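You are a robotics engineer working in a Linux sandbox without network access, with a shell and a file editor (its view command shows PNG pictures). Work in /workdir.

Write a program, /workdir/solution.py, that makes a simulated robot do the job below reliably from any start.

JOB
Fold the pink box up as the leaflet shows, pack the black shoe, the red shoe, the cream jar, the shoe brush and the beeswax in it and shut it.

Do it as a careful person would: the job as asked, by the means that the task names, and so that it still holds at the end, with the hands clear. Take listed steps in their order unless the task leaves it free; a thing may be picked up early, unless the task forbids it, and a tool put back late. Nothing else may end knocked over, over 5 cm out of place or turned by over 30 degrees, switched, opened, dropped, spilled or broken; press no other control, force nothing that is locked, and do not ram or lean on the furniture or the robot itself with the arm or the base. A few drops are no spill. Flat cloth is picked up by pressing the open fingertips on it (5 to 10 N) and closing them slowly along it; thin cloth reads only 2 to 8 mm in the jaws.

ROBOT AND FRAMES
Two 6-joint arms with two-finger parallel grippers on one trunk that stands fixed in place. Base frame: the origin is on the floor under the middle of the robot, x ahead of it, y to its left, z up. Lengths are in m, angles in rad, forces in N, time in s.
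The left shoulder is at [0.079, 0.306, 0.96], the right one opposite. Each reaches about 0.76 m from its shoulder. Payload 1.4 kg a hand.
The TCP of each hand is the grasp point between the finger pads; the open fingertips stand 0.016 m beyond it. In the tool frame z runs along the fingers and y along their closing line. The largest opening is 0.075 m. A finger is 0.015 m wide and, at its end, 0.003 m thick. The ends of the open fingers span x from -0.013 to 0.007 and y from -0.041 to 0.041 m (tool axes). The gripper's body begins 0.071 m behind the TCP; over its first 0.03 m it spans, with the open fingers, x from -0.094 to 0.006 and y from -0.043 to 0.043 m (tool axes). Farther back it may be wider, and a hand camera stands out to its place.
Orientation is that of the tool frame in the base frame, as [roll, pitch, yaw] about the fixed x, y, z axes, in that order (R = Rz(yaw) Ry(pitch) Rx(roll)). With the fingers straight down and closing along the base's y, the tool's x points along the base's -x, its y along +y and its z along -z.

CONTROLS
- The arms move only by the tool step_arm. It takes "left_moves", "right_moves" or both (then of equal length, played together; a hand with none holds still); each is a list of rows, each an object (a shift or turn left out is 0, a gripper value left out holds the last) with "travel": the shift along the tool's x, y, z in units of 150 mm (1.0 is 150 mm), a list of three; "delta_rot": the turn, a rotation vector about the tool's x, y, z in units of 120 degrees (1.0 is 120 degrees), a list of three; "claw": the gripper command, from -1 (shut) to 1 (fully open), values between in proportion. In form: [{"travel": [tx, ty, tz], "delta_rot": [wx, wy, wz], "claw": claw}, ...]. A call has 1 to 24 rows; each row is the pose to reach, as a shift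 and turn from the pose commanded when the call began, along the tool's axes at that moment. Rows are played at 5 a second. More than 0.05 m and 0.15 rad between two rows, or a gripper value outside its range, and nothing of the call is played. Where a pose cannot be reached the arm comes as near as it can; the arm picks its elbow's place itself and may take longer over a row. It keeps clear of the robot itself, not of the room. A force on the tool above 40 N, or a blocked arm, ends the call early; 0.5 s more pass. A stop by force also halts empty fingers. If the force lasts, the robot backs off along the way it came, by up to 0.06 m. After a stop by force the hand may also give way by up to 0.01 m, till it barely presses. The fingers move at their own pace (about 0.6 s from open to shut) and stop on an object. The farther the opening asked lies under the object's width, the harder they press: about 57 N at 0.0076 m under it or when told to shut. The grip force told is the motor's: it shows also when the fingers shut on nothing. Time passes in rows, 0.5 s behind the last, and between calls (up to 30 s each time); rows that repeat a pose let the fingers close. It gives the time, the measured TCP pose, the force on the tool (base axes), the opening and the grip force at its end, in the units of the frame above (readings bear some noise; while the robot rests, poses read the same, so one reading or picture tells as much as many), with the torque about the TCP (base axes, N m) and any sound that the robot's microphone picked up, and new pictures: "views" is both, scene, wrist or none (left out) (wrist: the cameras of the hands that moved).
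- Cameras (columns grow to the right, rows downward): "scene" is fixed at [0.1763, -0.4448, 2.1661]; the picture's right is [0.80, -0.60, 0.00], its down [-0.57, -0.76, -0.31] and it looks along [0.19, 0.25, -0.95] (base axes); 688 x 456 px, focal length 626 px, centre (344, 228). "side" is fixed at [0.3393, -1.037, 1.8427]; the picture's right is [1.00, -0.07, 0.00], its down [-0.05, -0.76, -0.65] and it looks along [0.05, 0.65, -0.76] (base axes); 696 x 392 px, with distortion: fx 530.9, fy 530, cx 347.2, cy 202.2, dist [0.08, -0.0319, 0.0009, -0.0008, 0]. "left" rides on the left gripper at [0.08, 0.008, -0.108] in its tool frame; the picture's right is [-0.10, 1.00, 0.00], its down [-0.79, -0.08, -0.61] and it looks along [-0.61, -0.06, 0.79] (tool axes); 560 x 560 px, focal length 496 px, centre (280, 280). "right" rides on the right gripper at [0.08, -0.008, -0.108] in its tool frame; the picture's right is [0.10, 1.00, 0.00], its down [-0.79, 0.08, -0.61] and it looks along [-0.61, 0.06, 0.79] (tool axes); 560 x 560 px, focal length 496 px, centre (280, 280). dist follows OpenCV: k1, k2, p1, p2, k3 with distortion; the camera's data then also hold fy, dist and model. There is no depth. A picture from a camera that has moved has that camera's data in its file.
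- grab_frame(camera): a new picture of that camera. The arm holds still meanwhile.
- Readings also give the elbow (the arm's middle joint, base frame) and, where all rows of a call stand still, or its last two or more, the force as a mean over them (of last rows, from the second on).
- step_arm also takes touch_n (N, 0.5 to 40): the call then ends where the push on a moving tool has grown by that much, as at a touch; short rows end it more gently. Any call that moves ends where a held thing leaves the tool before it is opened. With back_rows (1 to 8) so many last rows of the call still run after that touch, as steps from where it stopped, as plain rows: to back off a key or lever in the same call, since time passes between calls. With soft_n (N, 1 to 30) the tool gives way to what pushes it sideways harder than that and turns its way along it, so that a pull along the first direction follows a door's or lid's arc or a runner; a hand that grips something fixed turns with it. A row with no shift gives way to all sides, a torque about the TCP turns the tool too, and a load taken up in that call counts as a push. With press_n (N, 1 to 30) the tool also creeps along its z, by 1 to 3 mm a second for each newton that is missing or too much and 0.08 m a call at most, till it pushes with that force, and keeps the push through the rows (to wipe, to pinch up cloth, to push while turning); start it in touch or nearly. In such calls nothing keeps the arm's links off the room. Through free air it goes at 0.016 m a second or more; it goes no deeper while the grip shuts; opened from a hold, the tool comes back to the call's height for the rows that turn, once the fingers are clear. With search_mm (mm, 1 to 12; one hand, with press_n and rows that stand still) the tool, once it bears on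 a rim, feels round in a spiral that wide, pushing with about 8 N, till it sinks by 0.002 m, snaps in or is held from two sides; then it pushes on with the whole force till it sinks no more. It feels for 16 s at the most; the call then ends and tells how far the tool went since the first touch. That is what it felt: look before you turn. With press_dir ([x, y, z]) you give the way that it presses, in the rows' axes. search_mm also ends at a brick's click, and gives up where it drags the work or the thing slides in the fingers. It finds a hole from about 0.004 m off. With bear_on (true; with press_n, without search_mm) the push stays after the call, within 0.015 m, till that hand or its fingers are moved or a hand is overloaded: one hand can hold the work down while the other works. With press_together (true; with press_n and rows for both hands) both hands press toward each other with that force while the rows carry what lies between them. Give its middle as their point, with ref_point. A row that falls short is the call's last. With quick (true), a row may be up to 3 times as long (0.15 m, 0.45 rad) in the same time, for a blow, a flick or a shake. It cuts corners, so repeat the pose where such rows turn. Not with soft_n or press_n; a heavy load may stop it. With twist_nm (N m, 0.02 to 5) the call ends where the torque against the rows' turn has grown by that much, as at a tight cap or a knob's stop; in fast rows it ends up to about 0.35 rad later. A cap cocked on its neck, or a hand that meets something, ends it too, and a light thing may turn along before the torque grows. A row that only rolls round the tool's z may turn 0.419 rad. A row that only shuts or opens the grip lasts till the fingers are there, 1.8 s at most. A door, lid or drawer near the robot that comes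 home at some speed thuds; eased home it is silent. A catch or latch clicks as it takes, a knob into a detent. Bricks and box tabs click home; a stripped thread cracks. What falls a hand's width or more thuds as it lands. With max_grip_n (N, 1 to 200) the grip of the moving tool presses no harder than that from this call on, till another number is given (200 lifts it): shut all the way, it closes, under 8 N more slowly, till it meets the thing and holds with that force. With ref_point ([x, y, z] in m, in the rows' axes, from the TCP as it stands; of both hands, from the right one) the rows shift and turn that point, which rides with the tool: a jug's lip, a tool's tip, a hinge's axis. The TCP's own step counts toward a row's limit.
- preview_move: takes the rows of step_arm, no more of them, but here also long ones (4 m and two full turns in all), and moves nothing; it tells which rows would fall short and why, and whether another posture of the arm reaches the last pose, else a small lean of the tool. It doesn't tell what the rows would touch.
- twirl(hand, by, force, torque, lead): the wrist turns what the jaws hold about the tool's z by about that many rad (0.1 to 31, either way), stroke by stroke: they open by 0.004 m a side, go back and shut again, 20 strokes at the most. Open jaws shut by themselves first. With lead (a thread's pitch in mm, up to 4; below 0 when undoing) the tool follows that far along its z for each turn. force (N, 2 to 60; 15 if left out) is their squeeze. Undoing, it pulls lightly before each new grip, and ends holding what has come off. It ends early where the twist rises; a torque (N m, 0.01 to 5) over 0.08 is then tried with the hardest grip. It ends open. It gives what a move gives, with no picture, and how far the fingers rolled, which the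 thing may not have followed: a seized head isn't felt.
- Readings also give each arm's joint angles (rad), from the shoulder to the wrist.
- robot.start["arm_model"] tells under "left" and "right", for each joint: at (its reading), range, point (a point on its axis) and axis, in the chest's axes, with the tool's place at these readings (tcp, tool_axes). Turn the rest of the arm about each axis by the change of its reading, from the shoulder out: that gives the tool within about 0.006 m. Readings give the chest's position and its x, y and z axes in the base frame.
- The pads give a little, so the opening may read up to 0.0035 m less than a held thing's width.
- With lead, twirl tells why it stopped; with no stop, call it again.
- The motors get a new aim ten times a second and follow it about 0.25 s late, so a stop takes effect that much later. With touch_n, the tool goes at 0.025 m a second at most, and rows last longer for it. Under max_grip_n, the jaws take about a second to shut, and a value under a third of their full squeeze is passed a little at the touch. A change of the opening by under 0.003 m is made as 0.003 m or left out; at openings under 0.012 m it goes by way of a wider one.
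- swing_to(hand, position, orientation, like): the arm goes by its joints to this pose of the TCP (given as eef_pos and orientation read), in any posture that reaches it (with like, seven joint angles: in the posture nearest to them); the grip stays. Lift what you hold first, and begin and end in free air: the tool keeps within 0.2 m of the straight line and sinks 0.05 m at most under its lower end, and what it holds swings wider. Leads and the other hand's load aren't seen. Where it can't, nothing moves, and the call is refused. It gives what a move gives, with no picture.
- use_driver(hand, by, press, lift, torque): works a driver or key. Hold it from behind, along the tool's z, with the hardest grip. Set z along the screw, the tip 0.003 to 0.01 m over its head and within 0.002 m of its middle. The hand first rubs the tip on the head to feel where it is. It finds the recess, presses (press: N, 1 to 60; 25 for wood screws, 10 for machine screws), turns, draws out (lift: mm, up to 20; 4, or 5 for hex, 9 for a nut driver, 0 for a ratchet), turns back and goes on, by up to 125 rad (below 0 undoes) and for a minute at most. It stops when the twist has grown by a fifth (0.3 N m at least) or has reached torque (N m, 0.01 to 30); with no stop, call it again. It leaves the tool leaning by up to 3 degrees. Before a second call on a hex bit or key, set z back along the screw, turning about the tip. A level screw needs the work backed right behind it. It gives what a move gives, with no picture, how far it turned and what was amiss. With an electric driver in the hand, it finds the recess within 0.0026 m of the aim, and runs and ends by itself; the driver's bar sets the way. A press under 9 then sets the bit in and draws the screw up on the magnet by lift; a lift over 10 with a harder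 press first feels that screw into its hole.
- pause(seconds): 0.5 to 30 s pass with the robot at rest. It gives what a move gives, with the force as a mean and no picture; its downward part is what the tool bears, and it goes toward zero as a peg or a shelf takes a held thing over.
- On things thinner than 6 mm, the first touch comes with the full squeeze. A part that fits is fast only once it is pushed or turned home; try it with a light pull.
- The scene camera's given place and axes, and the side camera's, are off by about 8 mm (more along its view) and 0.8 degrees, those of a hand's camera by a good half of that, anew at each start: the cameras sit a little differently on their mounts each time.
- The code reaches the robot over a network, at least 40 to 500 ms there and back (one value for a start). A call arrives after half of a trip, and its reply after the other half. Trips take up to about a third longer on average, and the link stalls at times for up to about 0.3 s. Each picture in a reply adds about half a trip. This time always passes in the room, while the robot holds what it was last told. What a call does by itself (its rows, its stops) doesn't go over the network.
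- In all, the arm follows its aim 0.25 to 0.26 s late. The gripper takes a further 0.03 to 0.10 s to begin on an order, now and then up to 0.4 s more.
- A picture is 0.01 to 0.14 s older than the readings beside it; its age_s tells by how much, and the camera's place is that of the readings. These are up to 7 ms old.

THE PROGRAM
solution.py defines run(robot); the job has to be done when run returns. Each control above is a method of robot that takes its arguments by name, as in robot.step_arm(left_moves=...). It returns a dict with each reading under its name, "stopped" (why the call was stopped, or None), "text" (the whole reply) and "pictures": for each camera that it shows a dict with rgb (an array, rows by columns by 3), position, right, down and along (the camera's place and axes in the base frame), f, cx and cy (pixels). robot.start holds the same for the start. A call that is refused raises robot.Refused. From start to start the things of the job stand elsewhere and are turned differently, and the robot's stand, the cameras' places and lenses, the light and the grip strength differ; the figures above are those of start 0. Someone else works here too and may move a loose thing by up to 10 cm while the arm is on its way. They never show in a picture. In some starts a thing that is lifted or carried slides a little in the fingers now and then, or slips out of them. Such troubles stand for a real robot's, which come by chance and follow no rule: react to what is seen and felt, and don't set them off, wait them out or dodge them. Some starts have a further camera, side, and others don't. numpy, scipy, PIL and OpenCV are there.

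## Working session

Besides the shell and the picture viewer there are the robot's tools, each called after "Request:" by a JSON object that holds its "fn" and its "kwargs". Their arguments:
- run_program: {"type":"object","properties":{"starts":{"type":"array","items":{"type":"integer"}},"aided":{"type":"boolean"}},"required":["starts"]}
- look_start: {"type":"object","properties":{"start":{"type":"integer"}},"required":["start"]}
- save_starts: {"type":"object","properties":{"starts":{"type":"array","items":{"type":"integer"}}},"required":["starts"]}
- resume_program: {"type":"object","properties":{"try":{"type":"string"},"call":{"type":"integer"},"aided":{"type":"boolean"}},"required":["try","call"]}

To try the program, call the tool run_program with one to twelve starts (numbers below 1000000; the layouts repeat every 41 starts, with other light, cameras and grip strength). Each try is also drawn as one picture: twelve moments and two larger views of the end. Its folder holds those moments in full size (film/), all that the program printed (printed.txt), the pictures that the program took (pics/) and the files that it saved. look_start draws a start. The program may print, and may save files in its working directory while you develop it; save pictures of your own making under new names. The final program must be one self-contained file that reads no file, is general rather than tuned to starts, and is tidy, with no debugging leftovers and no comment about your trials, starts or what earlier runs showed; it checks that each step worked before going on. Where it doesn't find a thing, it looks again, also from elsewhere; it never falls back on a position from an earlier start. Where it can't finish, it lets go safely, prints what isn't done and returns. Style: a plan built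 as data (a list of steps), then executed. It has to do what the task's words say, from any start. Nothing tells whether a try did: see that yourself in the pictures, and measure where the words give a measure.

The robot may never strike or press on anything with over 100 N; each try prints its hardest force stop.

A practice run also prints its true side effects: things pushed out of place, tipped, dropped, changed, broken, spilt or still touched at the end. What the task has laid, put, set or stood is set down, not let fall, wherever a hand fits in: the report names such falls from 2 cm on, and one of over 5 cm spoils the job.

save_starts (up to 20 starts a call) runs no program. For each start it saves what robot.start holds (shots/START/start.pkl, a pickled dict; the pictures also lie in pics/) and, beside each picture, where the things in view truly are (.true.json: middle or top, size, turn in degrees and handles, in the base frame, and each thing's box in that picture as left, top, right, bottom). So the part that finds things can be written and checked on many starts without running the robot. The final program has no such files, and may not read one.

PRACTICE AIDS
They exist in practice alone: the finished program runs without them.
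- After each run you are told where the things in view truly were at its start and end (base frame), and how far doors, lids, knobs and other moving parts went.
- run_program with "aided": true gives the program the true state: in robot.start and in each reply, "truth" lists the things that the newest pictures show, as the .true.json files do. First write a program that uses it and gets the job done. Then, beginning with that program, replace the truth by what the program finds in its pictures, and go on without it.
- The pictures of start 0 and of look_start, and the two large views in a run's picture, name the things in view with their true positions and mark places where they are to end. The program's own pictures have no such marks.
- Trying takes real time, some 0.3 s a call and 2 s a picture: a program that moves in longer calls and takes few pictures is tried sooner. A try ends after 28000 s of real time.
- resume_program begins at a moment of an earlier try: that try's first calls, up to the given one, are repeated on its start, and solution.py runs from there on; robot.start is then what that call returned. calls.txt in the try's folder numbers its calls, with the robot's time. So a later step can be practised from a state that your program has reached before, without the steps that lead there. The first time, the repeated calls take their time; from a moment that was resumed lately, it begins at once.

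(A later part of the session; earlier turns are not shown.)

View /workdir/v/a.png

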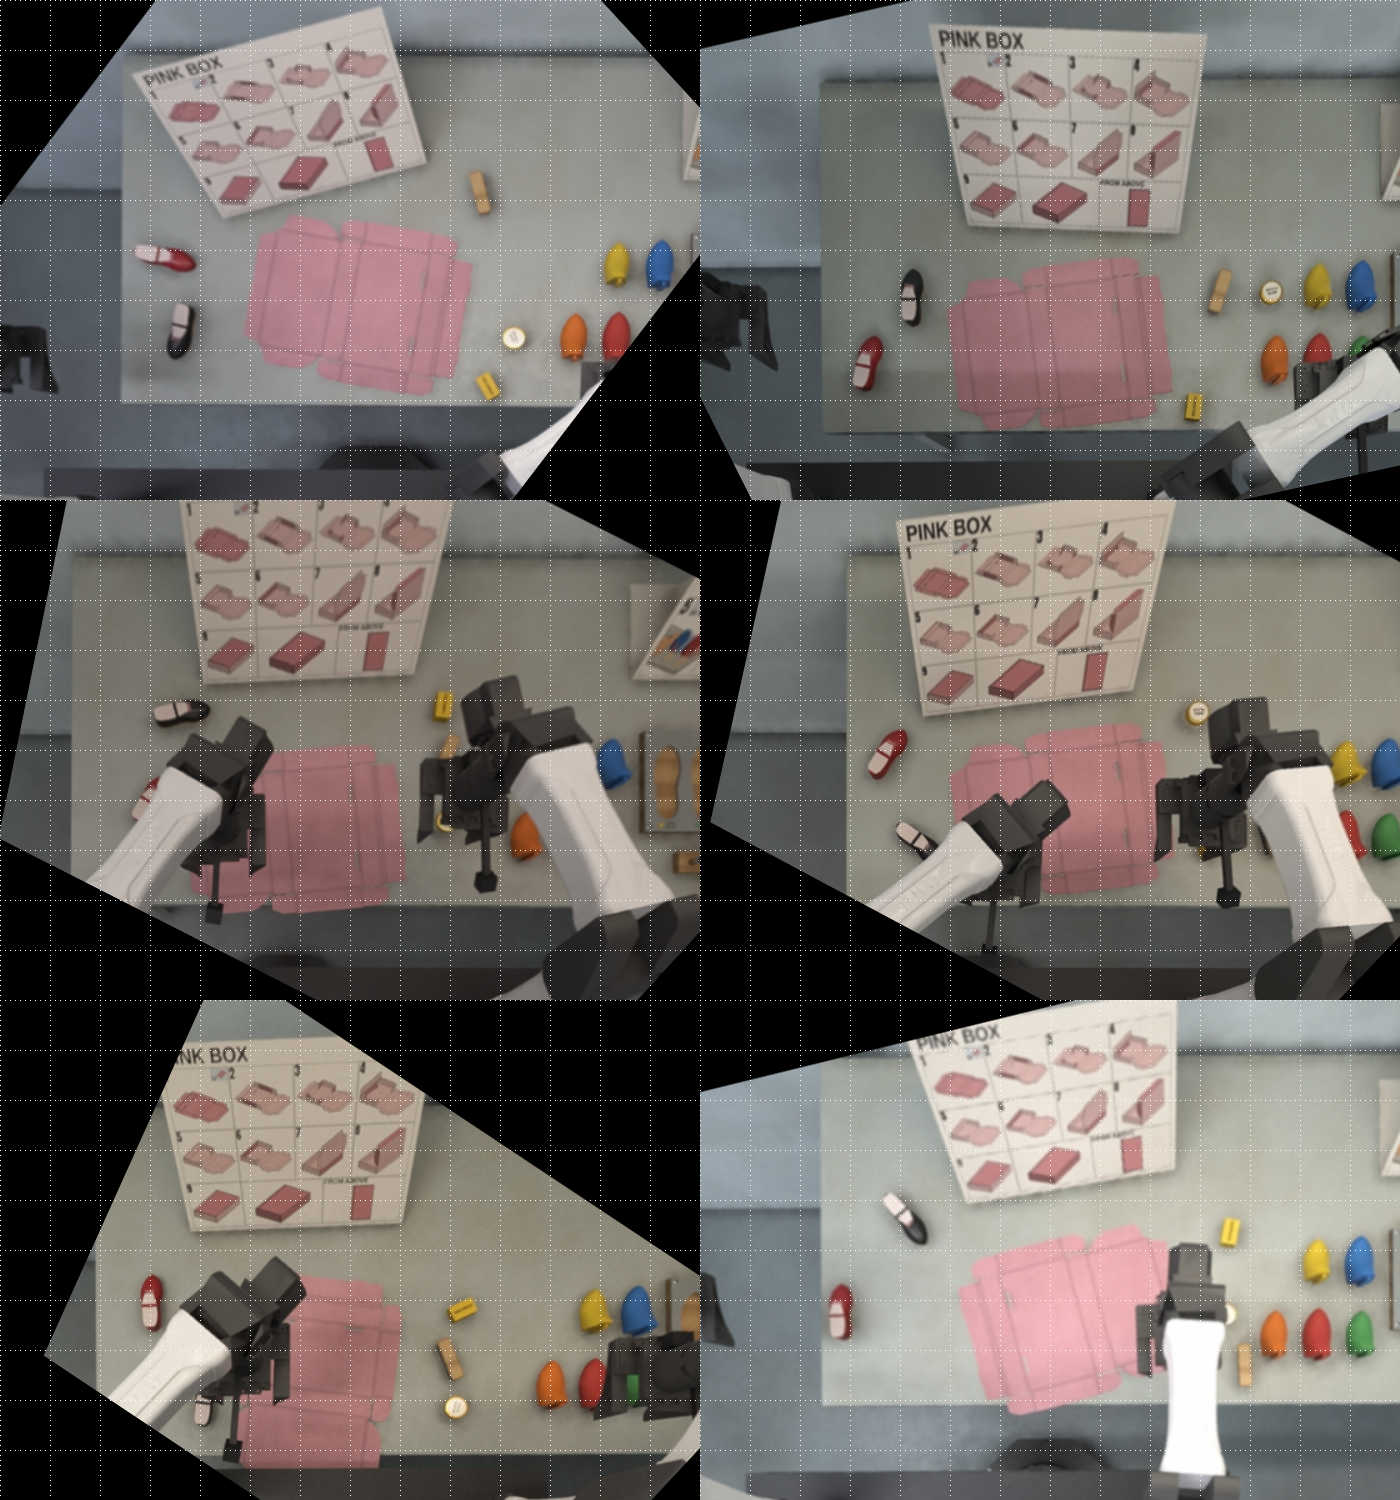

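```bash
cd /workdir && rm v/a.png; cat > t2.py <<'EOF'
from vdev import *
I=[]
for n,(a,b) in {2:((648,64),(634,-360)),0:((662,152),(774,-254))}.items():
    s,v,T,W=cal_view(n); a,b=np.array(a),np.array(b)
    P=box_at(*(a+b)/2,bearing(*(a-b))-90)@ry(-58)
    g=np.stack(np.meshgrid(np.arange(320,-30,-.5),np.arange(250,-250,-.5),[0],indexing='ij'),-1)[:,:,0]
    px=v.pixels(apply(inverse(W.camera(v))@P,g)).astype(np.float32)
    m=cv2.remap(v.rgb,px[...,0],px[...,1],cv2.INTER_LINEAR); m[40::100,::8]=255; m[::8,::100]=255
    p=cv2.remap(v.redness,px[...,0],px[...,1],cv2.INTER_LINEAR); I.append(m)
    k,lab,st,c=cv2.connectedComponentsWithStats((p>0.085).astype(np.uint8))
    print(n,[(int(320-y/2),int(250-x/2),s[2]//2,s[3]//2,round(float(np.median(p[lab==i])),2)) for i,((x,y),s) in enumerate(zip(c,st)) if i and s[4]>1500], np.median(p))
mont([cv2.resize(i,None,fx=.7,fy=.7) for i in I],2)
EOF
python3 t2.py | sed 's/np.int32//g'
```

```text
2 [(219, -148, (81), (47), 0.09), (215, 155, (86), (43), 0.17), (136, -158, (69), (68), 0.09), (132, -60, (48), (64), 0.09), (136, 60, (70), (44), 0.09), (135, 159, (72), (40), 0.09), (49, 26, (104), (71), 0.19), (52, 152, (84), (55), 0.18), (44, -124, (40), (68), 0.2)] 0.013092848
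0 [(219, -146, (81), (46), 0.09), (223, 51, (74), (38), 0.09), (223, -50, (74), (37), 0.09), (215, 154, (85), (43), 0.17), (135, -157, (69), (69), 0.1), (131, -55, (69), (64), 0.1), (135, 54, (81), (45), 0.1), (135, 155, (78), (42), 0.09), (50, 25, (104), (71), 0.2), (52, 151, (85), (56), 0.18), (45, -125, (40), (67), 0.2)] 0.022536915
```

View /workdir/v/a.png

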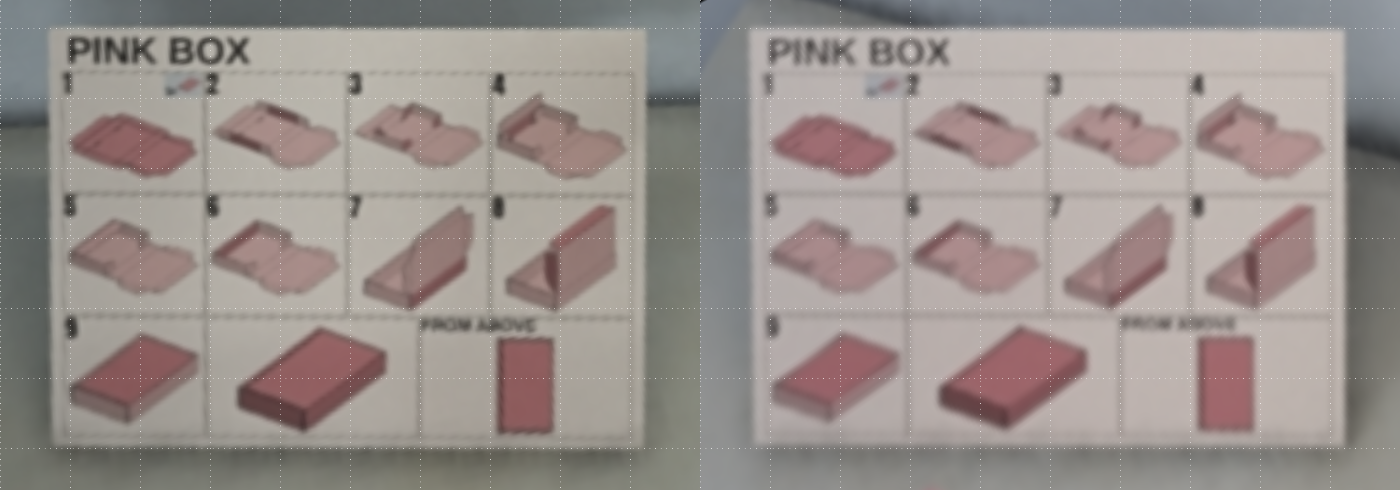

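```bash
cd /workdir && cat > src/d_things.py <<'EOF'
# ---------------------------------------------------------------- seeing the table and what stands on it

def _prism(outline, *heights):
    return [(x, y, z) for x, y in outline for z in heights]


def _oblong(half_length, half_width):
    return [(half_length, half_width), (-half_length, half_width), (-half_length, -half_width), (half_length, -half_width)]


def _circle(radius):
    return [(radius * cos(angle), radius * sin(angle)) for angle in range(0, 360, 15)]


def _symmetric(half):
    return half + [(x, -y) for x, y in half]


SHOE = (_prism(_symmetric([(-56, 5), (-50, 14), (-32, 17), (22, 22), (40, 16), (56, 2)]), 2, 11)
        + _prism(_symmetric([(-53, 9), (-40, 15), (5, 15), (32, 5)]), 27))
INSOLE = [_prism(_symmetric([(-53, 8), (-45, 14), (-14, 15)]), 27), _prism(_symmetric([(-8, 14), (4, 12), (17, 7)]), 26)]

# Each thing's telling colour (ranges of redness, yellowness and brightness, against the table's), the part of the
# thing that has it, the patches on top that have not, and after how many degrees it looks the same again.
LOOKS = {"black shoe": (((-1, 0.1), (-1, 1), (-1, 0.48)), SHOE, INSOLE, 360),
         "red shoe": (((0.3, 1), (-0.2, 0.18), (0.1, 9)), SHOE, INSOLE, 360),
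         "cream jar": (((-0.1, 0.25), (0.06, 1), (0.15, 9)), _prism(_circle(22), 22, 30), [_prism(_circle(18), 30)], 1),
         "shoe brush": (((0.03, 0.21), (0.07, 0.3), (0.4, 9)), _prism(_oblong(42, 13), 12, 25), [], 180),
         "beeswax": (((-0.02, 0.23), (0.27, 1), (0.15, 9)), _prism(_oblong(25, 15), 0, 22), [], 180)}
SURE = 0.6                  # a match that is good enough

# The leaflet leans back; three of its drawings tell its place (up its face, and to the left).
LEAFLET_FACE = ry(-58)
LEAFLET_DRAWINGS = np.array([[(44, 200), (81, 149), (67, 109), (20, 159)], [(43, 80), (86, 21), (69, -26), (13, 33)],
                             [(78, -106), (78, -145), (12, -145), (12, -106)]])
LEAFLET = np.r_[apply(LEAFLET_FACE, grid(np.linspace(0, 297, 16), np.linspace(-212, 212, 22), [0])),
                grid(range(20, 161, 20), (-212, 212), [0])]


def from_above(view, world, image, xs, ys, height=0.0):
    """An image resampled on a level plane over the table, its rows along x."""
    points = np.stack(np.meshgrid(xs, ys, [TABLE + height], indexing="ij"), -1)[:, :, 0]
    pixels = view.pixels(apply(inverse(world.camera(view)), points)).astype(np.float32)
    return cv2.remap(image, pixels[..., 0], pixels[..., 1], cv2.INTER_LINEAR)


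def match_thing(view, world, name, centre, reach, yaws, grain, floor):
    """The best match (0 to 1) of a thing's look round a place, and the thing's pose there."""
    _, body, patches, _ = LOOKS[name]
    half, height = int((THINGS[name][0] / 2 + 28) / grain), floor + THINGS[name][2] - 3
    steps = np.arange(-half - reach // grain, half + reach // grain + 1) * grain
    votes = from_above(view, world, view.votes(name), centre[0] + steps, centre[1] + steps, height)
    eye = world.camera(view)[:3, 3] - (*centre, TABLE)

    def drawn(points, yaw):
        rays = apply(shift(z=floor) @ rz(yaw), points) - eye
        spots = (eye + rays * (height - eye[2]) / rays[:, 2:])[:, 1::-1] / grain + half
        return cv2.fillConvexPoly(np.zeros((2 * half + 1,) * 2, np.uint8), cv2.convexHull(np.round(16 * spots).astype(np.int32)), 1, shift=4)

    best = (0.0, None)
    for yaw in yaws if votes.max() > 0 else ():
        inside = drawn(body, yaw)
        around = cv2.distanceTransform(1 - inside, cv2.DIST_L2, 3) < 8 / grain
        inside = inside > sum(drawn(patch, yaw) for patch in patches)
        around &= ~inside
        scores = cv2.matchTemplate(votes, (inside / inside.sum() - around / around.sum()).astype(np.float32) / 2, cv2.TM_CCORR)
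        row, column = np.unravel_index(scores.argmax(), scores.shape)
        if scores[row, column] > best[0]:
            best = scores[row, column], shift(centre[0] + steps[half + row], centre[1] + steps[half + column], TABLE + floor) @ rz(yaw)
    return best


def see_thing(view, world, name, centres, reach, floor=0.0):
    """The best match of a thing within reach of some places, and its pose."""
    rough = [match_thing(view, world, name, centre, reach, range(0, LOOKS[name][3], 15), 2.0, floor) for centre in centres]
    score, pose = max(rough, key=lambda match: match[0])
    if pose is None:
        return score, pose
    x, y, yaw = place_of(pose)
    return match_thing(view, world, name, (x, y), 10, yaw + np.arange(-12, 13, 2), 1.0, floor)


def see_table(view, world):
    """The x of the table's near edge and the y of its left one."""
    xs, ys = np.arange(130, 620, 2.0), np.arange(-500, 560, 2.0)
    redness, yellowness, brightness = np.moveaxis(from_above(view, world, view.tints, xs, ys), 2, 0)
    plain = np.where((abs(redness) < 0.08) & (yellowness < 0.06) & (brightness > 0.05), np.log(brightness + 0.01) + 3 * yellowness, np.nan)
    rises = np.nan_to_num((plain[5:] - plain[:-5])[:, ys < 280]).clip(-0.15, 0.15).sum(1) / 0.15
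    near = xs[2:-3][(rises > 0.5 * rises.max()) & (rises == maximum_filter1d(rises, 9))].max() + 1
    falls = np.nan_to_num((plain[:, :-5] - plain[:, 5:])[xs > near + 10]).clip(-0.15, 0.15).sum(0)
    return near, ys[2:-3][np.argmax(abs(falls) * (ys[2:-3] > 240))] + 1


def see_leaflet(view, world):
    """The leaflet's pose and how well it matches."""
    middles = LEAFLET_DRAWINGS.mean(1, keepdims=True)
    rims = np.concatenate([LEAFLET_DRAWINGS, (LEAFLET_DRAWINGS + np.roll(LEAFLET_DRAWINGS, 1, 1)) / 2], 1) - middles
    probes = np.concatenate([(middles + rims * scale).reshape(-1, 2) for scale in (0.3, 0.75, 1.25, 1.5)])
    probes, signs = apply(LEAFLET_FACE, np.c_[probes, np.zeros(len(probes))]), np.repeat([1, -1], len(probes) / 2)
    pink, best = np.clip((view.tints[..., 0] - 0.07) / 0.08, 0, 1), np.array([690.0, 0, 0])
    for reach, step in (((200, 320, 36), (8, 10, 4)), ((12, 14, 4), (2, 2, 0.5))):
        places = best + grid(*[np.arange(-most, most + 0.1, each) for most, each in zip(reach, step)])
        scores = sample(pink, view.pixels(apply(inverse(world.camera(view)) @ box_at(*places.T), probes))) @ signs
        best = places[scores.argmax()]
    return box_at(*best), 2 * scores.max() / len(signs)


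def see_bystanders(view, world, known):
    """Points on all that is brightly coloured and not near the known points."""
    xs, ys = np.arange(150, 860, 8.0), np.arange(-760, 560, 8.0)
    redness, yellowness, brightness = np.moveaxis(from_above(view, world, view.tints, xs, ys, 28), 2, 0)
    coloured = ((redness > 0.29) | (yellowness > 0.2) | (redness < -0.15)) & (brightness > 0.3)
    spots = grid(xs, ys)[cv2.morphologyEx(coloured.astype(np.uint8), cv2.MORPH_OPEN, np.ones((3, 3))).ravel() > 0]
    spots = spots[cKDTree(known[:, :2]).query(spots)[0] > 16]
    return np.array([(x, y, TABLE + z) for x, y in spots for z in (25, 55)]).reshape(-1, 3)


EOF
python3 - <<'EOF'
s=open('/workdir/src/d_see.py').read()
s=s.replace('''    def hull(self, points):
        return cv2.convexHull(np.round(np.clip(self.pixels(points), -9000, 9000)).astype(np.int32))
''','''    def hull(self, points):
        return cv2.convexHull(np.round(np.clip(self.pixels(points), -9000, 9000)).astype(np.int32))

    @functools.cached_property
    def tints(self):
        """Each pixel's redness, yellowness and brightness against the table's."""
        plain = self.clear & (abs(self.redness) < 0.06) & (abs(self.blueness + 0.03) < 0.06)
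        plain &= self.bright >= np.percentile(self.bright[plain], 40) if plain.any() else True
        rgb = self.rgb / (np.median(self.rgb[plain], 0) if plain.sum() > 500 else np.median(self.bright))
        red, green, blue = np.moveaxis(rgb, 2, 0)
        return np.dstack([(red - green) / (red + green + 0.05), (green - blue) / (green + blue + 0.05), rgb.max(2)])

    @functools.lru_cache(8)
    def votes(self, name):
        """For each pixel, 1 where it has a thing's colour, -1 where it has not, and 0 where the hand hides the table."""
        low, high = np.array(LOOKS[name][0], np.float32).T
        votes = np.clip(np.minimum(self.tints - low, high - self.tints) / np.float32([0.04, 0.04, 0.1]), -1, 1).min(2)
        if self.camera in HANDS:
            finger = np.r_[FINGER, [(-94, 0, -40), (-94, 24, -40), (6.6, 24, -40), (6.6, 24, -70)]] + (0, self.gap / 2, 0)
            hidden = np.zeros(votes.shape, np.uint8)
            for part in (finger, finger * (1, -1, 1), grid((-120, 8), (-70, 70), (-56, -70))):
                cv2.fillConvexPoly(hidden, self.hull(apply(inverse(self.mount), part)), 1)
            votes[(cv2.dilate(hidden, np.ones((61, 61))) > 0) & (self.tints[..., 2] < 0.55)] = 0
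        return votes
''')
open('/workdir/src/d_see.py','w').write(s)
s=open('/workdir/src/a_geom.py').read()
s=s.replace("from scipy.ndimage import map_coordinates","from scipy.ndimage import map_coordinates, maximum_filter1d")
open('/workdir/src/a_geom.py','w').write(s)
EOF
cat > t2.py <<'EOF'
from vdev import *
import time
TILES=grid(range(220,800,180),range(-620,520,180))
out={}; t0=time.time()
for n in range(60):
    s,v,T,W=cal_view(n)
    near,left=see_table(v,W); L,ls=see_leaflet(v,W); o=T.get('orange last forepart')
    line='%2d near %3.0f left %3.0f %s leaf %s %.2f'%(n,near,left,('(%3.0f %3.0f)'%(o['centre'][0]*1000-near,left-o['centre'][1]*1000)) if o else ' '*9,'%3.0f %4.0f %3.0f'%tuple(place_of(L)),ls)
    for k in THINGS:
        sc,p=see_thing(v,W,k,TILES,94); t=T[k]; e=length(p[:2,3]-np.array(t['centre'][:2])*1000) if p is not None else 999
        ey=wrap(place_of(p)[2]-t['yaw']-(0 if k=='beeswax' else 90),LOOKS[k][3]) if p is not None else 0
        line+=' | %.2f %3.0f %3.0f'%(sc,e,ey)
    print(line); out[n]=(near,left,place_of(L))
pickle.dump(out,open('v/layouts.pkl','wb')); print((time.time()-t0)/60)
EOF
python3 t2.py
```

```text
 0 near 291 left 355 (135 900) leaf 718  -52  15 0.98 | 0.75   0  -1 | 0.60   6 -11 | 0.65   2   0 | 0.84   3   1 | 0.78   2  -2
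 1 near 157 left 305 (120 900) leaf 600 -166 -10 0.98 | 0.71   2  -3 | 0.44 945 -88 | 0.75   0   0 | 0.86   2  -1 | 0.83   0  -1
 2 near 237 left 353 (139 898) leaf 638 -148  -3 0.99 | 0.76   3  -2 | 0.66 913 141 | 0.65   2   0 | 0.86   2   1 | 0.83   1  -1
 3 near 289 left 455           leaf 738  -18   2 0.99 | 0.69   1  -3 | 0.00 999   0 | 0.41   3   0 | 0.55 439  30 | 0.81   0  -6
 4 near 585 left 305           leaf 580 -248   2 0.98 | 0.68   1   0 | 0.67   1  -5 | 0.60   0   0 | 0.88   1  -1 | 0.86   1   0
 5 near 195 left 359 (131 904) leaf 618 -110   1 0.98 | 0.80   1  -2 | 0.70   1  -2 | 0.75   1   0 | 0.63   1   0 | 0.45 208  56
 6 near 285 left 303           leaf 690  -58   6 0.98 | 0.62 622 -64 | 0.70   1  -4 | 0.61   2   0 | 0.19 262 -66 | 0.58 320 -20
 7 near 239 left 303 (137 898) leaf 718 -142  -0 0.99 | 0.65   1  -7 | 0.70   2  -4 | 0.75   1   0 | 0.87   2  -1 | 0.82   1   2
 8 near 245 left 413 (131 908) leaf 648   94  -4 0.98 | 0.52 131 -47 | 0.57   3  -1 | 0.42   2   0 | 0.85   2   0 | 0.81   1  -5
 9 near 179 left 353           leaf 582 -226  10 0.83 | 0.72   2  -2 | 0.13 855 -86 | 0.69   1   0 | 0.87   1  -1 | 0.83   2   7
10 near 187 left 355           leaf 626   28   0 0.97 | 0.77   1  -2 | 0.30   1  -5 | 0.79   0   0 | 0.80   1   0 | 0.11  24   9
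11 near 291 left 355 (135 900) leaf 754 -144  -5 0.99 | 0.60 111 -65 | 0.55 900 -118 | 0.70   1   0 | 0.86   3   0 | 0.84   2   2
12 near 175 left 357 (101 902) leaf 586  -44  11 0.99 | 0.80   2   0 | 0.71   2  -7 | 0.77   3   0 | 0.86   3   0 | 0.85   4   0
13 near 195 left 405 (131 900) leaf 644    6   1 0.99 | 0.52  17 -18 | 0.56 910 114 | 0.80   2   0 | 0.88   2   0 | 0.82   2   5
14 near 193 left 407 (133 902) leaf 588  -26  -2 0.99 | 0.57 209  -5 | 0.57 898 120 | 0.61   1   0 | 0.83   1   0 | 0.76   2   0
15 near 193 left 357 (133 902) leaf 620   22   5 0.98 | 0.57   2   1 | 0.56 920  66 | 0.74   2   0 | 0.87   3   1 | 0.85   2  -1
16 near 191 left 407           leaf 648   -6  -4 0.99 | 0.59 587 -97 | 0.65   4  -4 | 0.24 141   0 | 0.21 487  78 | 0.57 312  76
17 near 191 left 255 (135 900) leaf 622 -180  14 0.98 | 0.74   1  -3 | 0.55   4  -5 | 0.68   1   0 | 0.87   2   0 | 0.79   1   1
18 near 185 left 461 (141 906) leaf 580  114   2 0.98 | 0.75   2  -2 | 0.61 898  67 | 0.78   3   0 | 0.65 411  52 | 0.36   4 -67
19 near 245 left 363 (131 908) leaf 650  -76  17 0.99 | 0.61 192  91 | 0.59 910 125 | 0.80   3   0 | 0.87   3   1 | 0.82   2  -4
20 near 239 left 313 (137 908) leaf 658  -64  -7 0.98 | 0.55  86 -124 | 0.03  39 154 | 0.64   3   0 | 0.85   2   1 | 0.60   3   6
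21 near 171 left 307 (105 902) leaf 584  -90  13 0.99 | 0.50 130 -10 | 0.45   3  -7 | 0.77   1   0 | 0.86   1   0 | 0.82   2   2
22 near 195 left 253 (131 898) leaf 622 -142  16 0.99 | 0.69   1  -4 | 0.26 850  13 | 0.71   1   0 | 0.50  10   4 | 0.86   2  -2
23 near 287 left 357 (139 902) leaf 726 -144  10 0.98 | 0.55   1  -6 | 0.57 973 112 | 0.24 115   0 | 0.82   3   0 | 0.72   3  -6
24 near 243 left 363 (133 908) leaf 700   10   4 0.99 | 0.52 182 -99 | 0.59 935 -41 | 0.67   1   0 | 0.87   1   1 | 0.80   2   6
25 near 287 left 305 (139 900) leaf 750 -174  -7 0.99 | 0.65   1  -4 | 0.61 920 148 | 0.27   4   0 | 0.58   9  -2 | 0.82   1  -5
26 near 241 left 305 (135 900) leaf 680 -134   6 0.99 | 0.74   3  -1 | 0.59 935  96 | 0.73   2   0 | 0.85   1   1 | 0.56 325  61
27 near 241 left 407 (135 902) leaf 660    4  -2 0.99 | 0.73   2  -1 | 0.60 860 111 | 0.62   3   0 | 0.85   2  -1 | 0.80   1  -3
28 near 243 left 463           leaf 678  -22 -16 0.98 | 0.58 142 151 | 0.57 976 110 | 0.53   1   0 | 0.84   3   0 | 0.51 425  68
29 near 289 left 355 (138 900) leaf 740  -10  10 0.99 | 0.72   1  -2 | 0.62 826 140 | 0.63   3   0 | 0.84   3  -1 | 0.81   2   1
30 near 187 left 405           leaf 658  -32  -4 0.98 | 0.52 156 -16 | 0.57 961 -68 | 0.54   3   0 | 0.85   2   0 | 0.79   2   5
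31 near 159 left 357 (117 902) leaf 572 -166  -6 0.98 | 0.72   1  -2 | 0.56 953 153 | 0.37   2   0 | 0.70   2   0 | 0.80   4   8
32 near 187 left 363 (139 908) leaf 638 -140   5 0.99 | 0.57 160 132 | 0.55   2  -8 | 0.77   0   0 | 0.86   1   0 | 0.86   0  -1
33 near 239 left 413 (137 908) leaf 678   54 -12 0.98 | 0.69   2  -5 | 0.60   4 -12 | 0.77   0   0 | 0.86   2  -1 | 0.80   1  -3
34 near 195 left 359 (131 904) leaf 630  -44  16 0.98 | 0.74   2   1 | 0.56   3  -5 | 0.62   3   0 | 0.36  21   7 | 0.76   3   1
35 near 187 left 363 (140 908) leaf 624  -24  -0 0.99 | 0.56 171  54 | 0.62 852 108 | 0.64   0   0 | 0.86   1  -1 | 0.80   1   5
36 near 187 left 363 (139 908) leaf 642   50  -2 0.99 | 0.62   4  -2 | 0.54 945 -179 | 0.61   0   0 | 0.87   1   0 | 0.83   0   3
37 near 521 left 253           leaf 528 -160  -4 0.51 | 0.58 773 139 | 0.31  45  22 | 0.44   1   0 | 0.00 999   0 | 0.85   3  -1
38 near 289 left 309           leaf 766 -206   0 0.98 | 0.69   1  -4 | 0.54 984 131 | 0.65   3   0 | 0.85   2   0 | 0.77   1   3
39 near 185 left 353           leaf 624  -52  15 0.99 | 0.59 647 -25 | 0.52 952 166 | 0.63   3   0 | 0.18 278  85 | 0.82   3   4
40 near 295 left 505 (132 900) leaf 708  188  -6 0.99 | 0.70   1  -2 | 0.58 882 113 | 0.50   1   0 | 0.81   1   1 | 0.83   0   2
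41 near 291 left 355           leaf 718  -54  15 0.99 | 0.75   2  -3 | 0.67   5  -5 | 0.23  95   0 | 0.81   5  -1 | 0.79   2  -6
42 near 157 left 303 (119 898) leaf 600 -168 -10 0.98 | 0.76   2  -3 | 0.55 941 -71 | 0.70   0   0 | 0.85   1   1 | 0.80   1  -5
43 near 235 left 355 (141 900) leaf 638 -150  -2 0.98 | 0.67   1  -2 | 0.60 921 117 | 0.66   2   0 | 0.86   1  -1 | 0.82   1   4
44 near 287 left 453           leaf 740  -20   2 0.98 | 0.77   4  -3 | 0.62 847  59 | 0.28 395   0 | 0.86   1  -1 | 0.82   1  -6
45 near 583 left 305           leaf 580 -248   2 0.99 | 0.69   1   0 | 0.66   2  -5 | 0.68   0   0 | 0.87   0  -1 | 0.84   1  -1
46 near 193 left 359 (134 904) leaf 618 -108   1 0.99 | 0.81   2  -2 | 0.72   1   0 | 0.77   1   0 | 0.87   1   0 | 0.85   1   0
47 near 295 left 313           leaf 692  -56   7 0.98 | 0.52 148  40 | 0.62   0  -4 | 0.66   2   0 | 0.85   2   1 | 0.57 307  53
48 near 239 left 305 (137 900) leaf 718 -142   0 0.99 | 0.50 149 -93 | 0.59 946 -160 | 0.51   1   0 | 0.82   1   1 | 0.79   1   5
49 near 243 left 413 (133 908) leaf 648   94  -4 0.99 | 0.74   3  -3 | 0.63   4  -1 | 0.41   4   0 | 0.17 243  69 | 0.83   3   3
50 near 177 left 353 ( 99 898) leaf 582 -226   9 0.75 | 0.76   2  -2 | 0.06   5   6 | 0.58   2   0 | 0.86   1   1 | 0.79   2   7
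51 near 191 left 359 (135 904) leaf 624   30  -1 0.99 | 0.54 177 -84 | 0.60 891 -50 | 0.68   1   0 | 0.84   1   0 | 0.80   1   3
52 near 287 left 359           leaf 754 -144  -5 0.99 | 0.60 158 -65 | 0.58 908  41 | 0.60   1   0 | 0.85   1   0 | 0.80   1  -2
53 near 175 left 359           leaf 588  -44  10 0.97 | 0.56 153 116 | 0.61   1  -7 | 0.24 203   0 | 0.86   2   0 | 0.82   3   6
54 near 195 left 405 (131 900) leaf 644    6   2 0.98 | 0.73   1  -3 | 0.56 911 114 | 0.80   2   0 | 0.86   3   0 | 0.81   3   3
55 near 591 left 403           leaf 586  -28  -3 0.98 | 0.65   4  -5 | 0.57 898 116 | 0.38   1   0 | 0.86   2   0 | 0.84   3  -2
56 near 193 left 357 (133 902) leaf 620   24   5 0.99 | 0.62   3  -3 | 0.59 919  81 | 0.60   1   0 | 0.85   2   1 | 0.78   2   7
57 near 189 left 411           leaf 648   -6  -4 0.99 | 0.61 724 -95 | 0.62   4  -6 | 0.24  84   0 | 0.84   2   0 | 0.82   2   1
58 near 193 left 255 (133 900) leaf 624 -180  12 0.99 | 0.60 254 -104 | 0.34 919 -112 | 0.78   2   0 | 0.88   2   0 | 0.85   0  -1
59 near 191 left 457           leaf 584  114   3 0.60 | 0.58 694 -57 | 0.41 864 132 | 0.62   2   0 | 0.48 395  30 | 0.80   1   2
1.320287040869395
```

```bash
cd /workdir && python3 - <<'EOF'
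s=open('src/d_things.py').read()
a=s.index('def match_thing'); b=s.index('def see_thing')
s=s[:a]+'''def match_thing(view, world, name, centre, reach, yaws, grain, floor):
    """The best match (0 to 1) of a thing's look round a place, and the thing's pose there."""
    colour, body, patches, _ = LOOKS[name]
    half, height = int((THINGS[name][0] / 2 + 28) / grain), floor + THINGS[name][2] - 3
    steps = np.arange(-half - reach // grain, half + reach // grain + 1) * grain
    coloured, pale = (from_above(view, world, view.votes(kind), centre[0] + steps, centre[1] + steps, height) for kind in (colour, PALE))
    eye = world.camera(view)[:3, 3] - (*centre, TABLE)

    def drawn(points, yaw):
        rays = apply(shift(z=floor) @ rz(yaw), points) - eye
        spots = (eye + rays * (height - eye[2]) / rays[:, 2:])[:, 1::-1] / grain + half
        hull = cv2.convexHull(np.round(16 * spots).astype(np.int32))
        return cv2.fillConvexPoly(np.zeros((2 * half + 1,) * 2, np.uint8), hull, 1, shift=4)

    def share(votes, part):
        return cv2.matchTemplate(votes, (part / part.sum()).astype(np.float32), cv2.TM_CCORR) / 2 + 0.5

    best = (0.0, None)
    for yaw in yaws if (coloured > 0).sum() * grain ** 2 > 100 else ():
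        inside, patch = drawn(body, yaw), sum(drawn(patch, yaw) for patch in patches)
        around = (cv2.distanceTransform(1 - inside, cv2.DIST_L2, 3) < 9 / grain) > inside
        scores = share(coloured, inside > patch) * share(-coloured, around) ** 2 * (share(pale, patch) if patches else 1)
        row, column = np.unravel_index(scores.argmax(), scores.shape)
        if scores[row, column] > best[0]:
            best = scores[row, column], shift(centre[0] + steps[half + row], centre[1] + steps[half + column], TABLE + floor) @ rz(yaw)
    return best


'''+s[b:]
s=s.replace('SURE = 0.6 ','PALE = ((-0.05, 0.1), (-0.1, 0.07), (0.6, 9))\nSURE = 0.45')
s=s.replace("xs, ys = np.arange(130, 620, 2.0)","xs, ys = np.arange(130, 620, 2.0)").replace("[:, ys < 280]).clip(-0.15, 0.15).sum(1) / 0.15","[:, ys < 280]).clip(-0.15, 0.15).sum(1) * (xs[2:-3] < world.box()[0, 3])")
open('src/d_things.py','w').write(s)
s=open('src/d_see.py').read()
s=s.replace('''    def votes(self, name):
        """For each pixel, 1 where it has a thing's colour,''','''    def votes(self, colour):
        """For each pixel, 1 where it has a colour,''').replace("np.array(LOOKS[name][0], np.float32).T","np.array(colour, np.float32).T")
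open('src/d_see.py','w').write(s)
EOF
cat > t2.py <<'EOF'
from vdev import *
import time
TILES=grid(range(220,800,180),range(-620,520,180))
out={}; t0=time.time(); R={k:[] for k in THINGS}
for n in range(60):
    s,v,T,W=cal_view(n)
    near,left=see_table(v,W); L,ls=see_leaflet(v,W)
    for k in THINGS:
        sc,p=see_thing(v,W,k,TILES,94); t=T[k]; e=length(p[:2,3]-np.array(t['centre'][:2])*1000) if p is not None else 999
        ey=wrap(place_of(p)[2]-t['yaw']-(0 if k=='beeswax' else 90),LOOKS[k][3]) if p is not None else 0
        R[k].append((n,sc,e,ey))
    out[n]=(near,left,place_of(L),ls)
pickle.dump(out,open('v/layouts.pkl','wb')); print((time.time()-t0)/60,[int(o[0]) for o in out.values()])
for k,r in R.items():
    r=np.array(r); g=r[:,2]<12
    print(k,'true',np.sort((100*r[g,1]).astype(int)).tolist(),'\n   false',np.sort((100*r[~g,1]).astype(int)).tolist(),'err',r[g&(r[:,1]>.45),2].mean().round(1),r[g&(r[:,1]>.45),2].max().round(1),'yaw',r[g,3].mean().round(1),r[g,3].std().round(1))
for f in sorted(glob.glob('runs/087*/view_0[34]*.pkl')):
    v,W,d=saved_view(f)
    if d['call']<34: continue
    line=f[9:16]+' '+v.camera[0]
    off=W.state[:2]-np.array(d['truth']['pink box inside']['top'][:2])*1000
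    for k in THINGS:
        t=d['truth'].get(k)
        c=np.array(t['centre'][:2])*1000+off; sc,p=see_thing(v,W,k,[c],110)
        line+=' | %.2f %4.0f %4.0f %3.0f'%(sc,*(p[:2,3]-c),wrap(place_of(p)[2]-t['yaw']-(0 if k=='beeswax' else 90),LOOKS[k][3])) if sc>0.1 else ' |'+' '*19
    print(line)
EOF
python3 t2.py
```

```text
2.579468810558319 [291, 157, 237, 289, 155, 195, 285, 239, 245, 179, 187, 291, 175, 195, 193, 193, 191, 191, 185, 245, 239, 171, 195, 287, 243, 287, 241, 241, 243, 289, 187, 159, 187, 239, 195, 187, 187, 181, 289, 185, 295, 291, 157, 235, 287, 313, 193, 295, 239, 243, 177, 191, 287, 175, 195, 189, 193, 189, 193, 191]
black shoe true [40, 48, 53, 54, 55, 57, 58, 58, 60, 61, 61, 62, 62, 62, 63, 63, 64, 64, 64, 64, 65, 65, 66, 66, 66, 67, 67, 67, 68, 68, 68, 69, 70, 70, 71, 71, 71] 
   false [28, 33, 35, 39, 41, 42, 43, 43, 43, 44, 44, 44, 45, 45, 45, 45, 46, 46, 47, 49, 49, 49, 49] err 2.0 3.6 yaw -2.5 1.8
red shoe true [20, 25, 41, 42, 44, 45, 45, 45, 46, 46, 47, 48, 48, 48, 48, 50, 50, 50, 51, 51, 51, 52, 53, 53, 53, 55, 57, 58, 58, 58, 59, 59, 60] 
   false [0, 0, 0, 11, 22, 28, 31, 31, 35, 39, 40, 41, 41, 42, 42, 42, 43, 44, 44, 44, 44, 45, 46, 47, 53, 53, 56] err 3.0 8.1 yaw -3.4 3.5
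cream jar true [21, 28, 29, 32, 32, 32, 33, 35, 39, 40, 42, 42, 43, 43, 44, 45, 46, 46, 47, 47, 47, 48, 49, 49, 50, 50, 50, 50, 51, 51, 51, 52, 53, 53, 53, 53, 53, 54, 54, 56, 56, 57, 57, 57, 57, 58, 59, 59, 61, 63, 67] 
   false [18, 18, 19, 19, 20, 21, 21, 23, 31] err 1.7 4.1 yaw 0.0 0.0
shoe brush true [49, 50, 56, 57, 63, 73, 76, 78, 78, 79, 79, 80, 80, 80, 81, 81, 81, 81, 82, 82, 82, 82, 82, 82, 82, 83, 83, 83, 83, 84, 84, 84, 84, 84, 84, 84, 84, 84, 85, 85, 85, 85, 85, 85, 85, 85, 85, 85, 86, 86, 86, 87] 
   false [0, 0, 16, 22, 22, 33, 36, 53] err 2.3 9.8 yaw -0.1 0.9
beeswax true [36, 49, 52, 59, 72, 75, 76, 76, 77, 78, 78, 78, 79, 79, 79, 79, 79, 79, 79, 79, 79, 79, 80, 80, 80, 80, 81, 81, 81, 81, 81, 81, 81, 81, 81, 81, 81, 82, 82, 82, 82, 82, 82, 82, 83, 83, 84, 84, 84, 84, 84, 84, 85, 86, 86] 
   false [10, 45, 46, 46, 46] err 1.8 6.1 yaw -0.0 9.9
start11 s | 0.69   -2   -3  -4 | 0.50    0    0   0 | 0.45   -1   -1   0 | 0.81    0   -1   0 | 0.83   -1   -1   2
start11 l | 0.70    2   -1  -3 | 0.41    4    1   0 |                    |                    |                   
start11 l |                    | 0.66    4    1   0 |                    |                    |                   
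start11 r |                    |                    | 0.86   -3   -3   0 | 0.45    1   -2  -4 |                   
start11 r |                    |                    | 0.81   -2   -1   0 | 0.89   -1   -1   2 |                   
start11 r |                    |                    | 0.53   -1    0   0 |                    | 0.90    1    0   0
start13 s | 0.65    1    0  -3 | 0.48    1    1  -4 | 0.59    0    0   0 | 0.87    0    0   0 | 0.82   -1    0   3
start13 l | 0.58    2    0  -1 | 0.20  -70  -57 -23 |                    |                    |                   
start13 l |                    | 0.50    1   -1  -2 |                    |                    |                   
start13 r |                    |                    | 0.85    1    0   0 | 0.85    4    0   0 | 0.88    4   -1  -5
start13 r |                    |                    | 0.14  118   30   0 | 0.91    0   -1   0 | 0.88    0   -1  -3
start13 r |                    |                    |                    | 0.24   29  -24  69 | 0.91    1   -2  -1
start21 s | 0.62   -2   -2  -4 | 0.37    9   55 141 | 0.52    0   -2   0 | 0.85    1    0   0 | 0.82    2   -2   2
start21 l | 0.71   -2    0  -2 |                    |                    |                    |                   
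start21 r |                    |                    | 0.86    1   -4   0 | 0.36    3  -19  -3 | 0.90    3   -4   1
start21 r |                    |                    |                    | 0.84    2   -1   2 |                   
start21 r |                    |                    | 0.12   83  -47   0 | 0.32   -6   -3   8 | 0.90    1   -4  -1
start32 s | 0.69   -2    1   1 | 0.61   -1    0  -6 | 0.60    4    1   0 | 0.85    4    3   0 | 0.86    3    0   1
start32 l | 0.70    0    3  -1 |                    |                    |                    |                   
start32 l | 0.40   -4  -30  19 | 0.65    0    2  -4 |                    |                    |                   
start32 r |                    |                    | 0.86    3   -1   0 | 0.38  -14    0  36 |                   
start32 r |                    |                    |                    | 0.83    4    0   4 |                   
start32 r |                    |                    | 0.22  -36   88   0 | 0.49   -8    4 -13 | 0.89    4   -1  -2
```

```bash
cd /workdir && rm -f v/a.png; cat > t3.py <<'EOF'
from vdev import *
I=[]
for f,k in (('11/view_036','black shoe'),('11/view_038','red shoe'),('13/view_036','black shoe'),('13/view_038','red shoe'),('21/view_036','black shoe'),('32/view_036','black shoe'),('32/view_038','red shoe'),('32/view_034','red shoe'),('11/view_034','red shoe')):
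    v,W,d=saved_view('runs/087_start'+f+'.pkl'); t=d['truth'][k]
    sc,p=see_thing(v,W,k,[np.array(t['centre'][:2])*1000],60); P=box_at(*p[:2,3],t['yaw']+90+W.state[2]-d['truth']['pink box']['yaw'])
    g=np.stack(np.meshgrid(np.arange(-80,80,.333),np.arange(45,-45,-.333),[27]),-1)[:,:,0]
    C=inverse(W.camera(v))@P; px=v.pixels(apply(C,g)).astype(np.float32)
    m=cv2.remap(v.rgb,px[...,0],px[...,1],cv2.INTER_LINEAR); m[15::30,::6]=255; m[::6,::30]=255
    eye=inverse(C)[:3,3]
    for pts in [LOOKS[k][1]]+LOOKS[k][2]:
        r=np.array(pts)-eye; q=eye+r*(27-eye[2])/r[:,2:]
        cv2.polylines(m,[cv2.convexHull(np.c_[(q[:,0]+80)*3,(45-q[:,1])*3].astype(np.int32))],True,(0,255,255),1)
    I.append(m); T=cv2.remap(v.tints,px[...,0],px[...,1],cv2.INTER_LINEAR); print(f,round(sc,2),eye,(100*T[135,150]).round(),(100*T[135,345]).round(),(100*T[20,150]).round())
mont(I,3)
EOF
python3 t3.py
```

```text
11/view_036 0.7 [  -0.5 -107.7  246.3] [  4.  -1. 123.] [ 2. -2. 30.] [-1.  0. 95.]
11/view_038 0.66 [ 49.8  99.3 245.7] [  4.  -0. 124.] [47. -6. 87.] [ 2. -0. 94.]
13/view_036 0.58 [-81.4  35.1 239.8] [  5.  -0. 120.] [ 2. -2. 23.] [ 0.  0. 90.]
13/view_038 0.5 [-88.1  10.8 240.6] [  5.  -1. 141.] [51. -6. 89.] [  0.  -1. 109.]
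21/view_036 0.72 [ 43.4 -81.9 233. ] [  4.  -0. 129.] [ 2.  0. 38.] [-0.  1. 79.]
32/view_036 0.71 [  5.3 103.7 244.5] [  5.   0. 130.] [-1. -3. 28.] [ 1.  0. 88.]
32/view_038 0.65 [ -19.6 -101.9  244.4] [  5.  -0. 122.] [50. -4. 83.] [-0.  1. 95.]
32/view_034 0.61 [ 485.6 -189.6 1017.9] [  4.  -0. 117.] [40. -4. 84.] [-1. -0. 97.]
11/view_034 0.5 [-517.   553.8 1378. ] [  4.  -0. 124.] [47. -5. 80.] [-0.  0. 75.]
```

View /workdir/v/a.png

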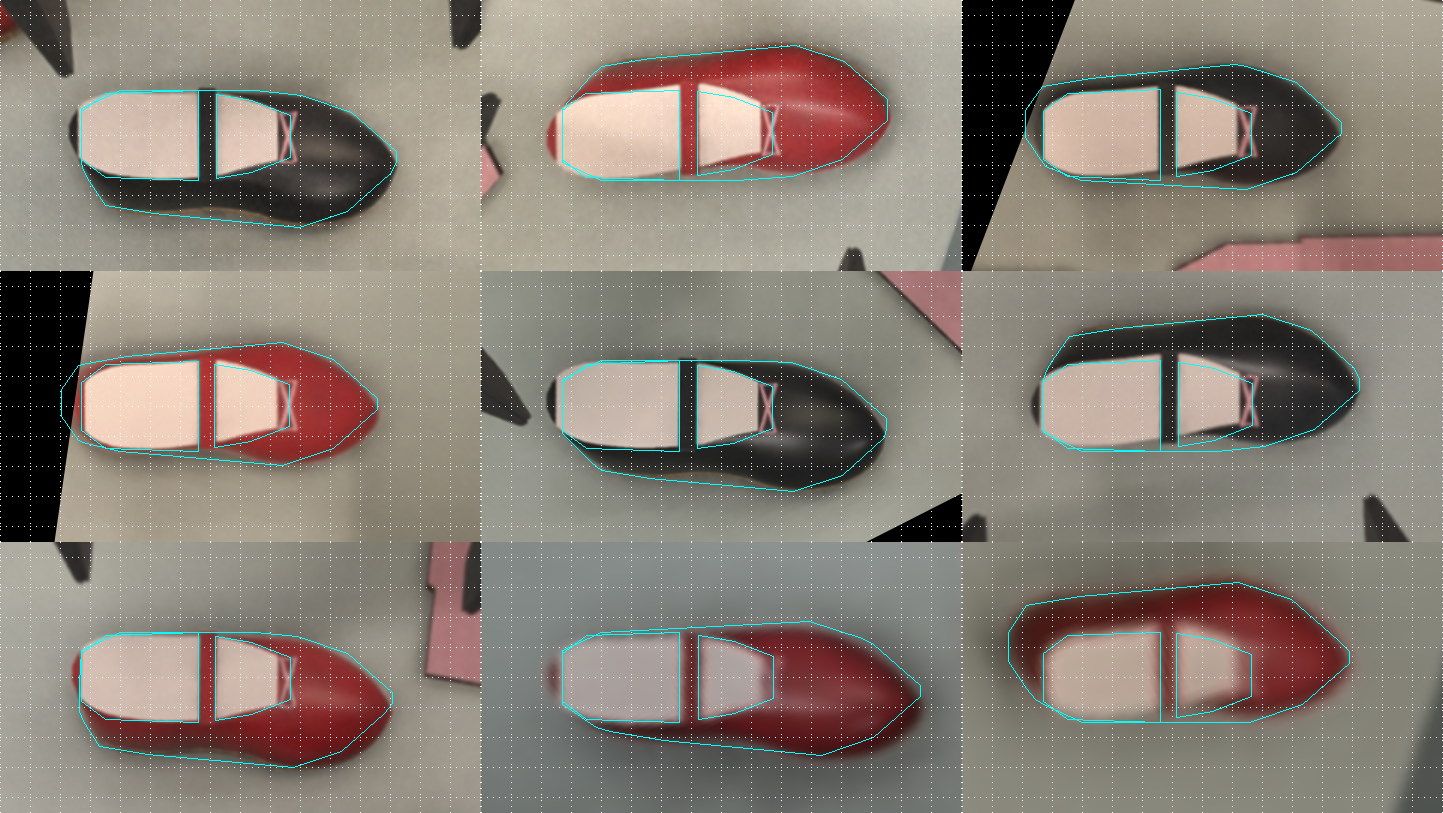

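```bash
cd /workdir && python3 - <<'EOF'
s=open('src/d_things.py').read()
a=s.index('SHOE = '); b=s.index('# The leaflet leans')
s=s[:a]+'''# A colour is ranges of redness, yellowness and brightness, against the table's.
SHOE = (_prism([(-54, 6), (-44, 13), (20, 19), (42, 12), (56, -3), (44, -18), (24, -22), (-44, -12), (-54, -6)], 3, 12)
        + _prism(_symmetric([(-57, 3), (-45, 13), (5, 14), (32, 4)]), 27))
INSOLE = (((0.02, 0.14), (-0.09, 0.06), (0.4, 9)),
          [_prism(_symmetric([(-54, 7), (-44, 14), (-14, 15)]), 27), _prism(_symmetric([(-8, 15), (3, 12), (14, 7)]), 27)])
LABEL = (((-0.06, 0.09), (-0.1, 0.1), (0.5, 9)), [_prism(_circle(17), 30)])

# Each thing's telling colour, the part that has it, the patches on top that have another, and its symmetry in degrees.
LOOKS = {"black shoe": (((-1, 0.1), (-1, 1), (-1, 0.52)), SHOE, INSOLE, 360),
         "red shoe": (((0.26, 1), (-0.2, 0.15), (0.1, 9)), SHOE, INSOLE, 360),
         "cream jar": (((-0.1, 0.25), (0.065, 1), (0.15, 9)), _prism(_circle(22), 22, 30), LABEL, 1),
         "shoe brush": (((0.04, 0.2), (0.08, 0.28), (0.4, 9)), _prism(_oblong(42, 13), 12, 25), (None, []), 180),
         "beeswax": (((0, 0.22), (0.27, 1), (0.15, 9)), _prism(_oblong(25, 15), 0, 22), (None, []), 180)}
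SURE = 0.42                 # a match that is good enough

'''+s[b:]
s=s.replace("colour, body, patches, _ = LOOKS[name]","colour, body, (patch_colour, patches), _ = LOOKS[name]")
s=s.replace("""    coloured, pale = (from_above(view, world, view.votes(kind), centre[0] + steps, centre[1] + steps, height) for kind in (colour, PALE))
""","""    coloured, pale = (kind and from_above(view, world, view.votes(kind), centre[0] + steps, centre[1] + steps, height)
                      for kind in (colour, patch_colour))
""")
s=s.replace("np.float32([0.04, 0.04, 0.1])","np.float32([0.02, 0.03, 0.1])")
open('src/d_things.py','w').write(s)
s=open('src/d_see.py').read()
s=s.replace("np.float32([0.04, 0.04, 0.1])","np.float32([0.02, 0.03, 0.1])")
open('src/d_see.py','w').write(s)
EOF
python3 t2.py | cut -c1-330 | head -14
```

```text
2.4371003985404966 [291, 157, 237, 289, 155, 195, 285, 239, 245, 179, 187, 291, 175, 195, 193, 193, 191, 191, 185, 245, 239, 171, 195, 287, 243, 287, 241, 241, 243, 289, 187, 159, 187, 239, 195, 187, 187, 181, 289, 185, 295, 291, 157, 235, 287, 313, 193, 295, 239, 243, 177, 191, 287, 175, 195, 189, 193, 189, 193, 191]
black shoe true [20, 27, 27, 28, 34, 36, 37, 41, 41, 42, 43, 44, 52, 52, 52, 52, 55, 56, 56, 56, 60, 60, 61, 63, 64, 64, 65, 65, 66, 67, 67, 69, 71, 71, 71, 71, 71, 73, 74, 75, 75] 
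   false [0, 13, 18, 19, 21, 21, 22, 23, 23, 23, 24, 24, 27, 28, 30, 34, 35, 42, 44] err 2.8 5.4 yaw 0.3 1.7
red shoe true [6, 10, 18, 21, 26, 32, 34, 40, 45, 52, 53, 54, 57, 58, 58, 59, 59, 60, 60, 61, 61, 62, 62, 62, 63, 63, 63, 64, 64, 64, 65, 65, 66, 66, 66, 67, 67, 68, 68, 68, 69, 69, 69, 70, 71, 72, 72, 74, 74] 
   false [0, 2, 12, 12, 13, 20, 20, 21, 22, 24, 32] err 2.8 5.1 yaw 0.8 1.1
cream jar true [18, 21, 28, 38, 39, 43, 44, 46, 47, 48, 48, 49, 50, 51, 53, 53, 53, 53, 53, 56, 56, 56, 56, 57, 58, 58, 58, 58, 58, 58, 59, 59, 61, 61, 62, 63, 63, 63, 63, 64, 64, 64, 64, 66, 67, 68, 68, 68, 69, 71, 71, 72, 73] 
   false [18, 19, 19, 20, 24, 24, 31] err 1.7 4.1 yaw 0.0 0.0
shoe brush true [57, 62, 77, 78, 79, 81, 82, 82, 82, 83, 83, 83, 83, 83, 83, 83, 83, 83, 84, 84, 84, 84, 84, 84, 84, 84, 84, 84, 84, 84, 84, 84, 85, 85, 85, 85, 85, 85, 85, 85, 85, 85, 85, 85, 86, 86, 86, 86, 86, 86] 
   false [0, 0, 18, 19, 20, 34, 34, 49, 52, 56] err 2.0 8.5 yaw 0.1 0.7
beeswax true [36, 49, 51, 62, 72, 75, 76, 76, 78, 78, 78, 78, 79, 79, 79, 79, 79, 79, 79, 79, 79, 80, 80, 80, 80, 80, 81, 81, 81, 81, 81, 81, 81, 82, 82, 82, 82, 82, 82, 82, 82, 82, 82, 82, 83, 83, 84, 84, 84, 84, 84, 85, 85, 86, 86] 
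   false [10, 45, 46, 46, 46] err 1.8 4.1 yaw 0.3 10.2
start11 s | 0.64   -2   -4   1 | 0.64   -3   -1   2 | 0.61   -1   -1   0 | 0.85    0   -1   0 | 0.84   -1   -1   2
start11 l | 0.65    1   -2   1 | 0.42    2   -1   2 |                    |                    |                   
start11 l | 0.12    4    1   3 | 0.76    1    0   2 |                    |                    |                   
```

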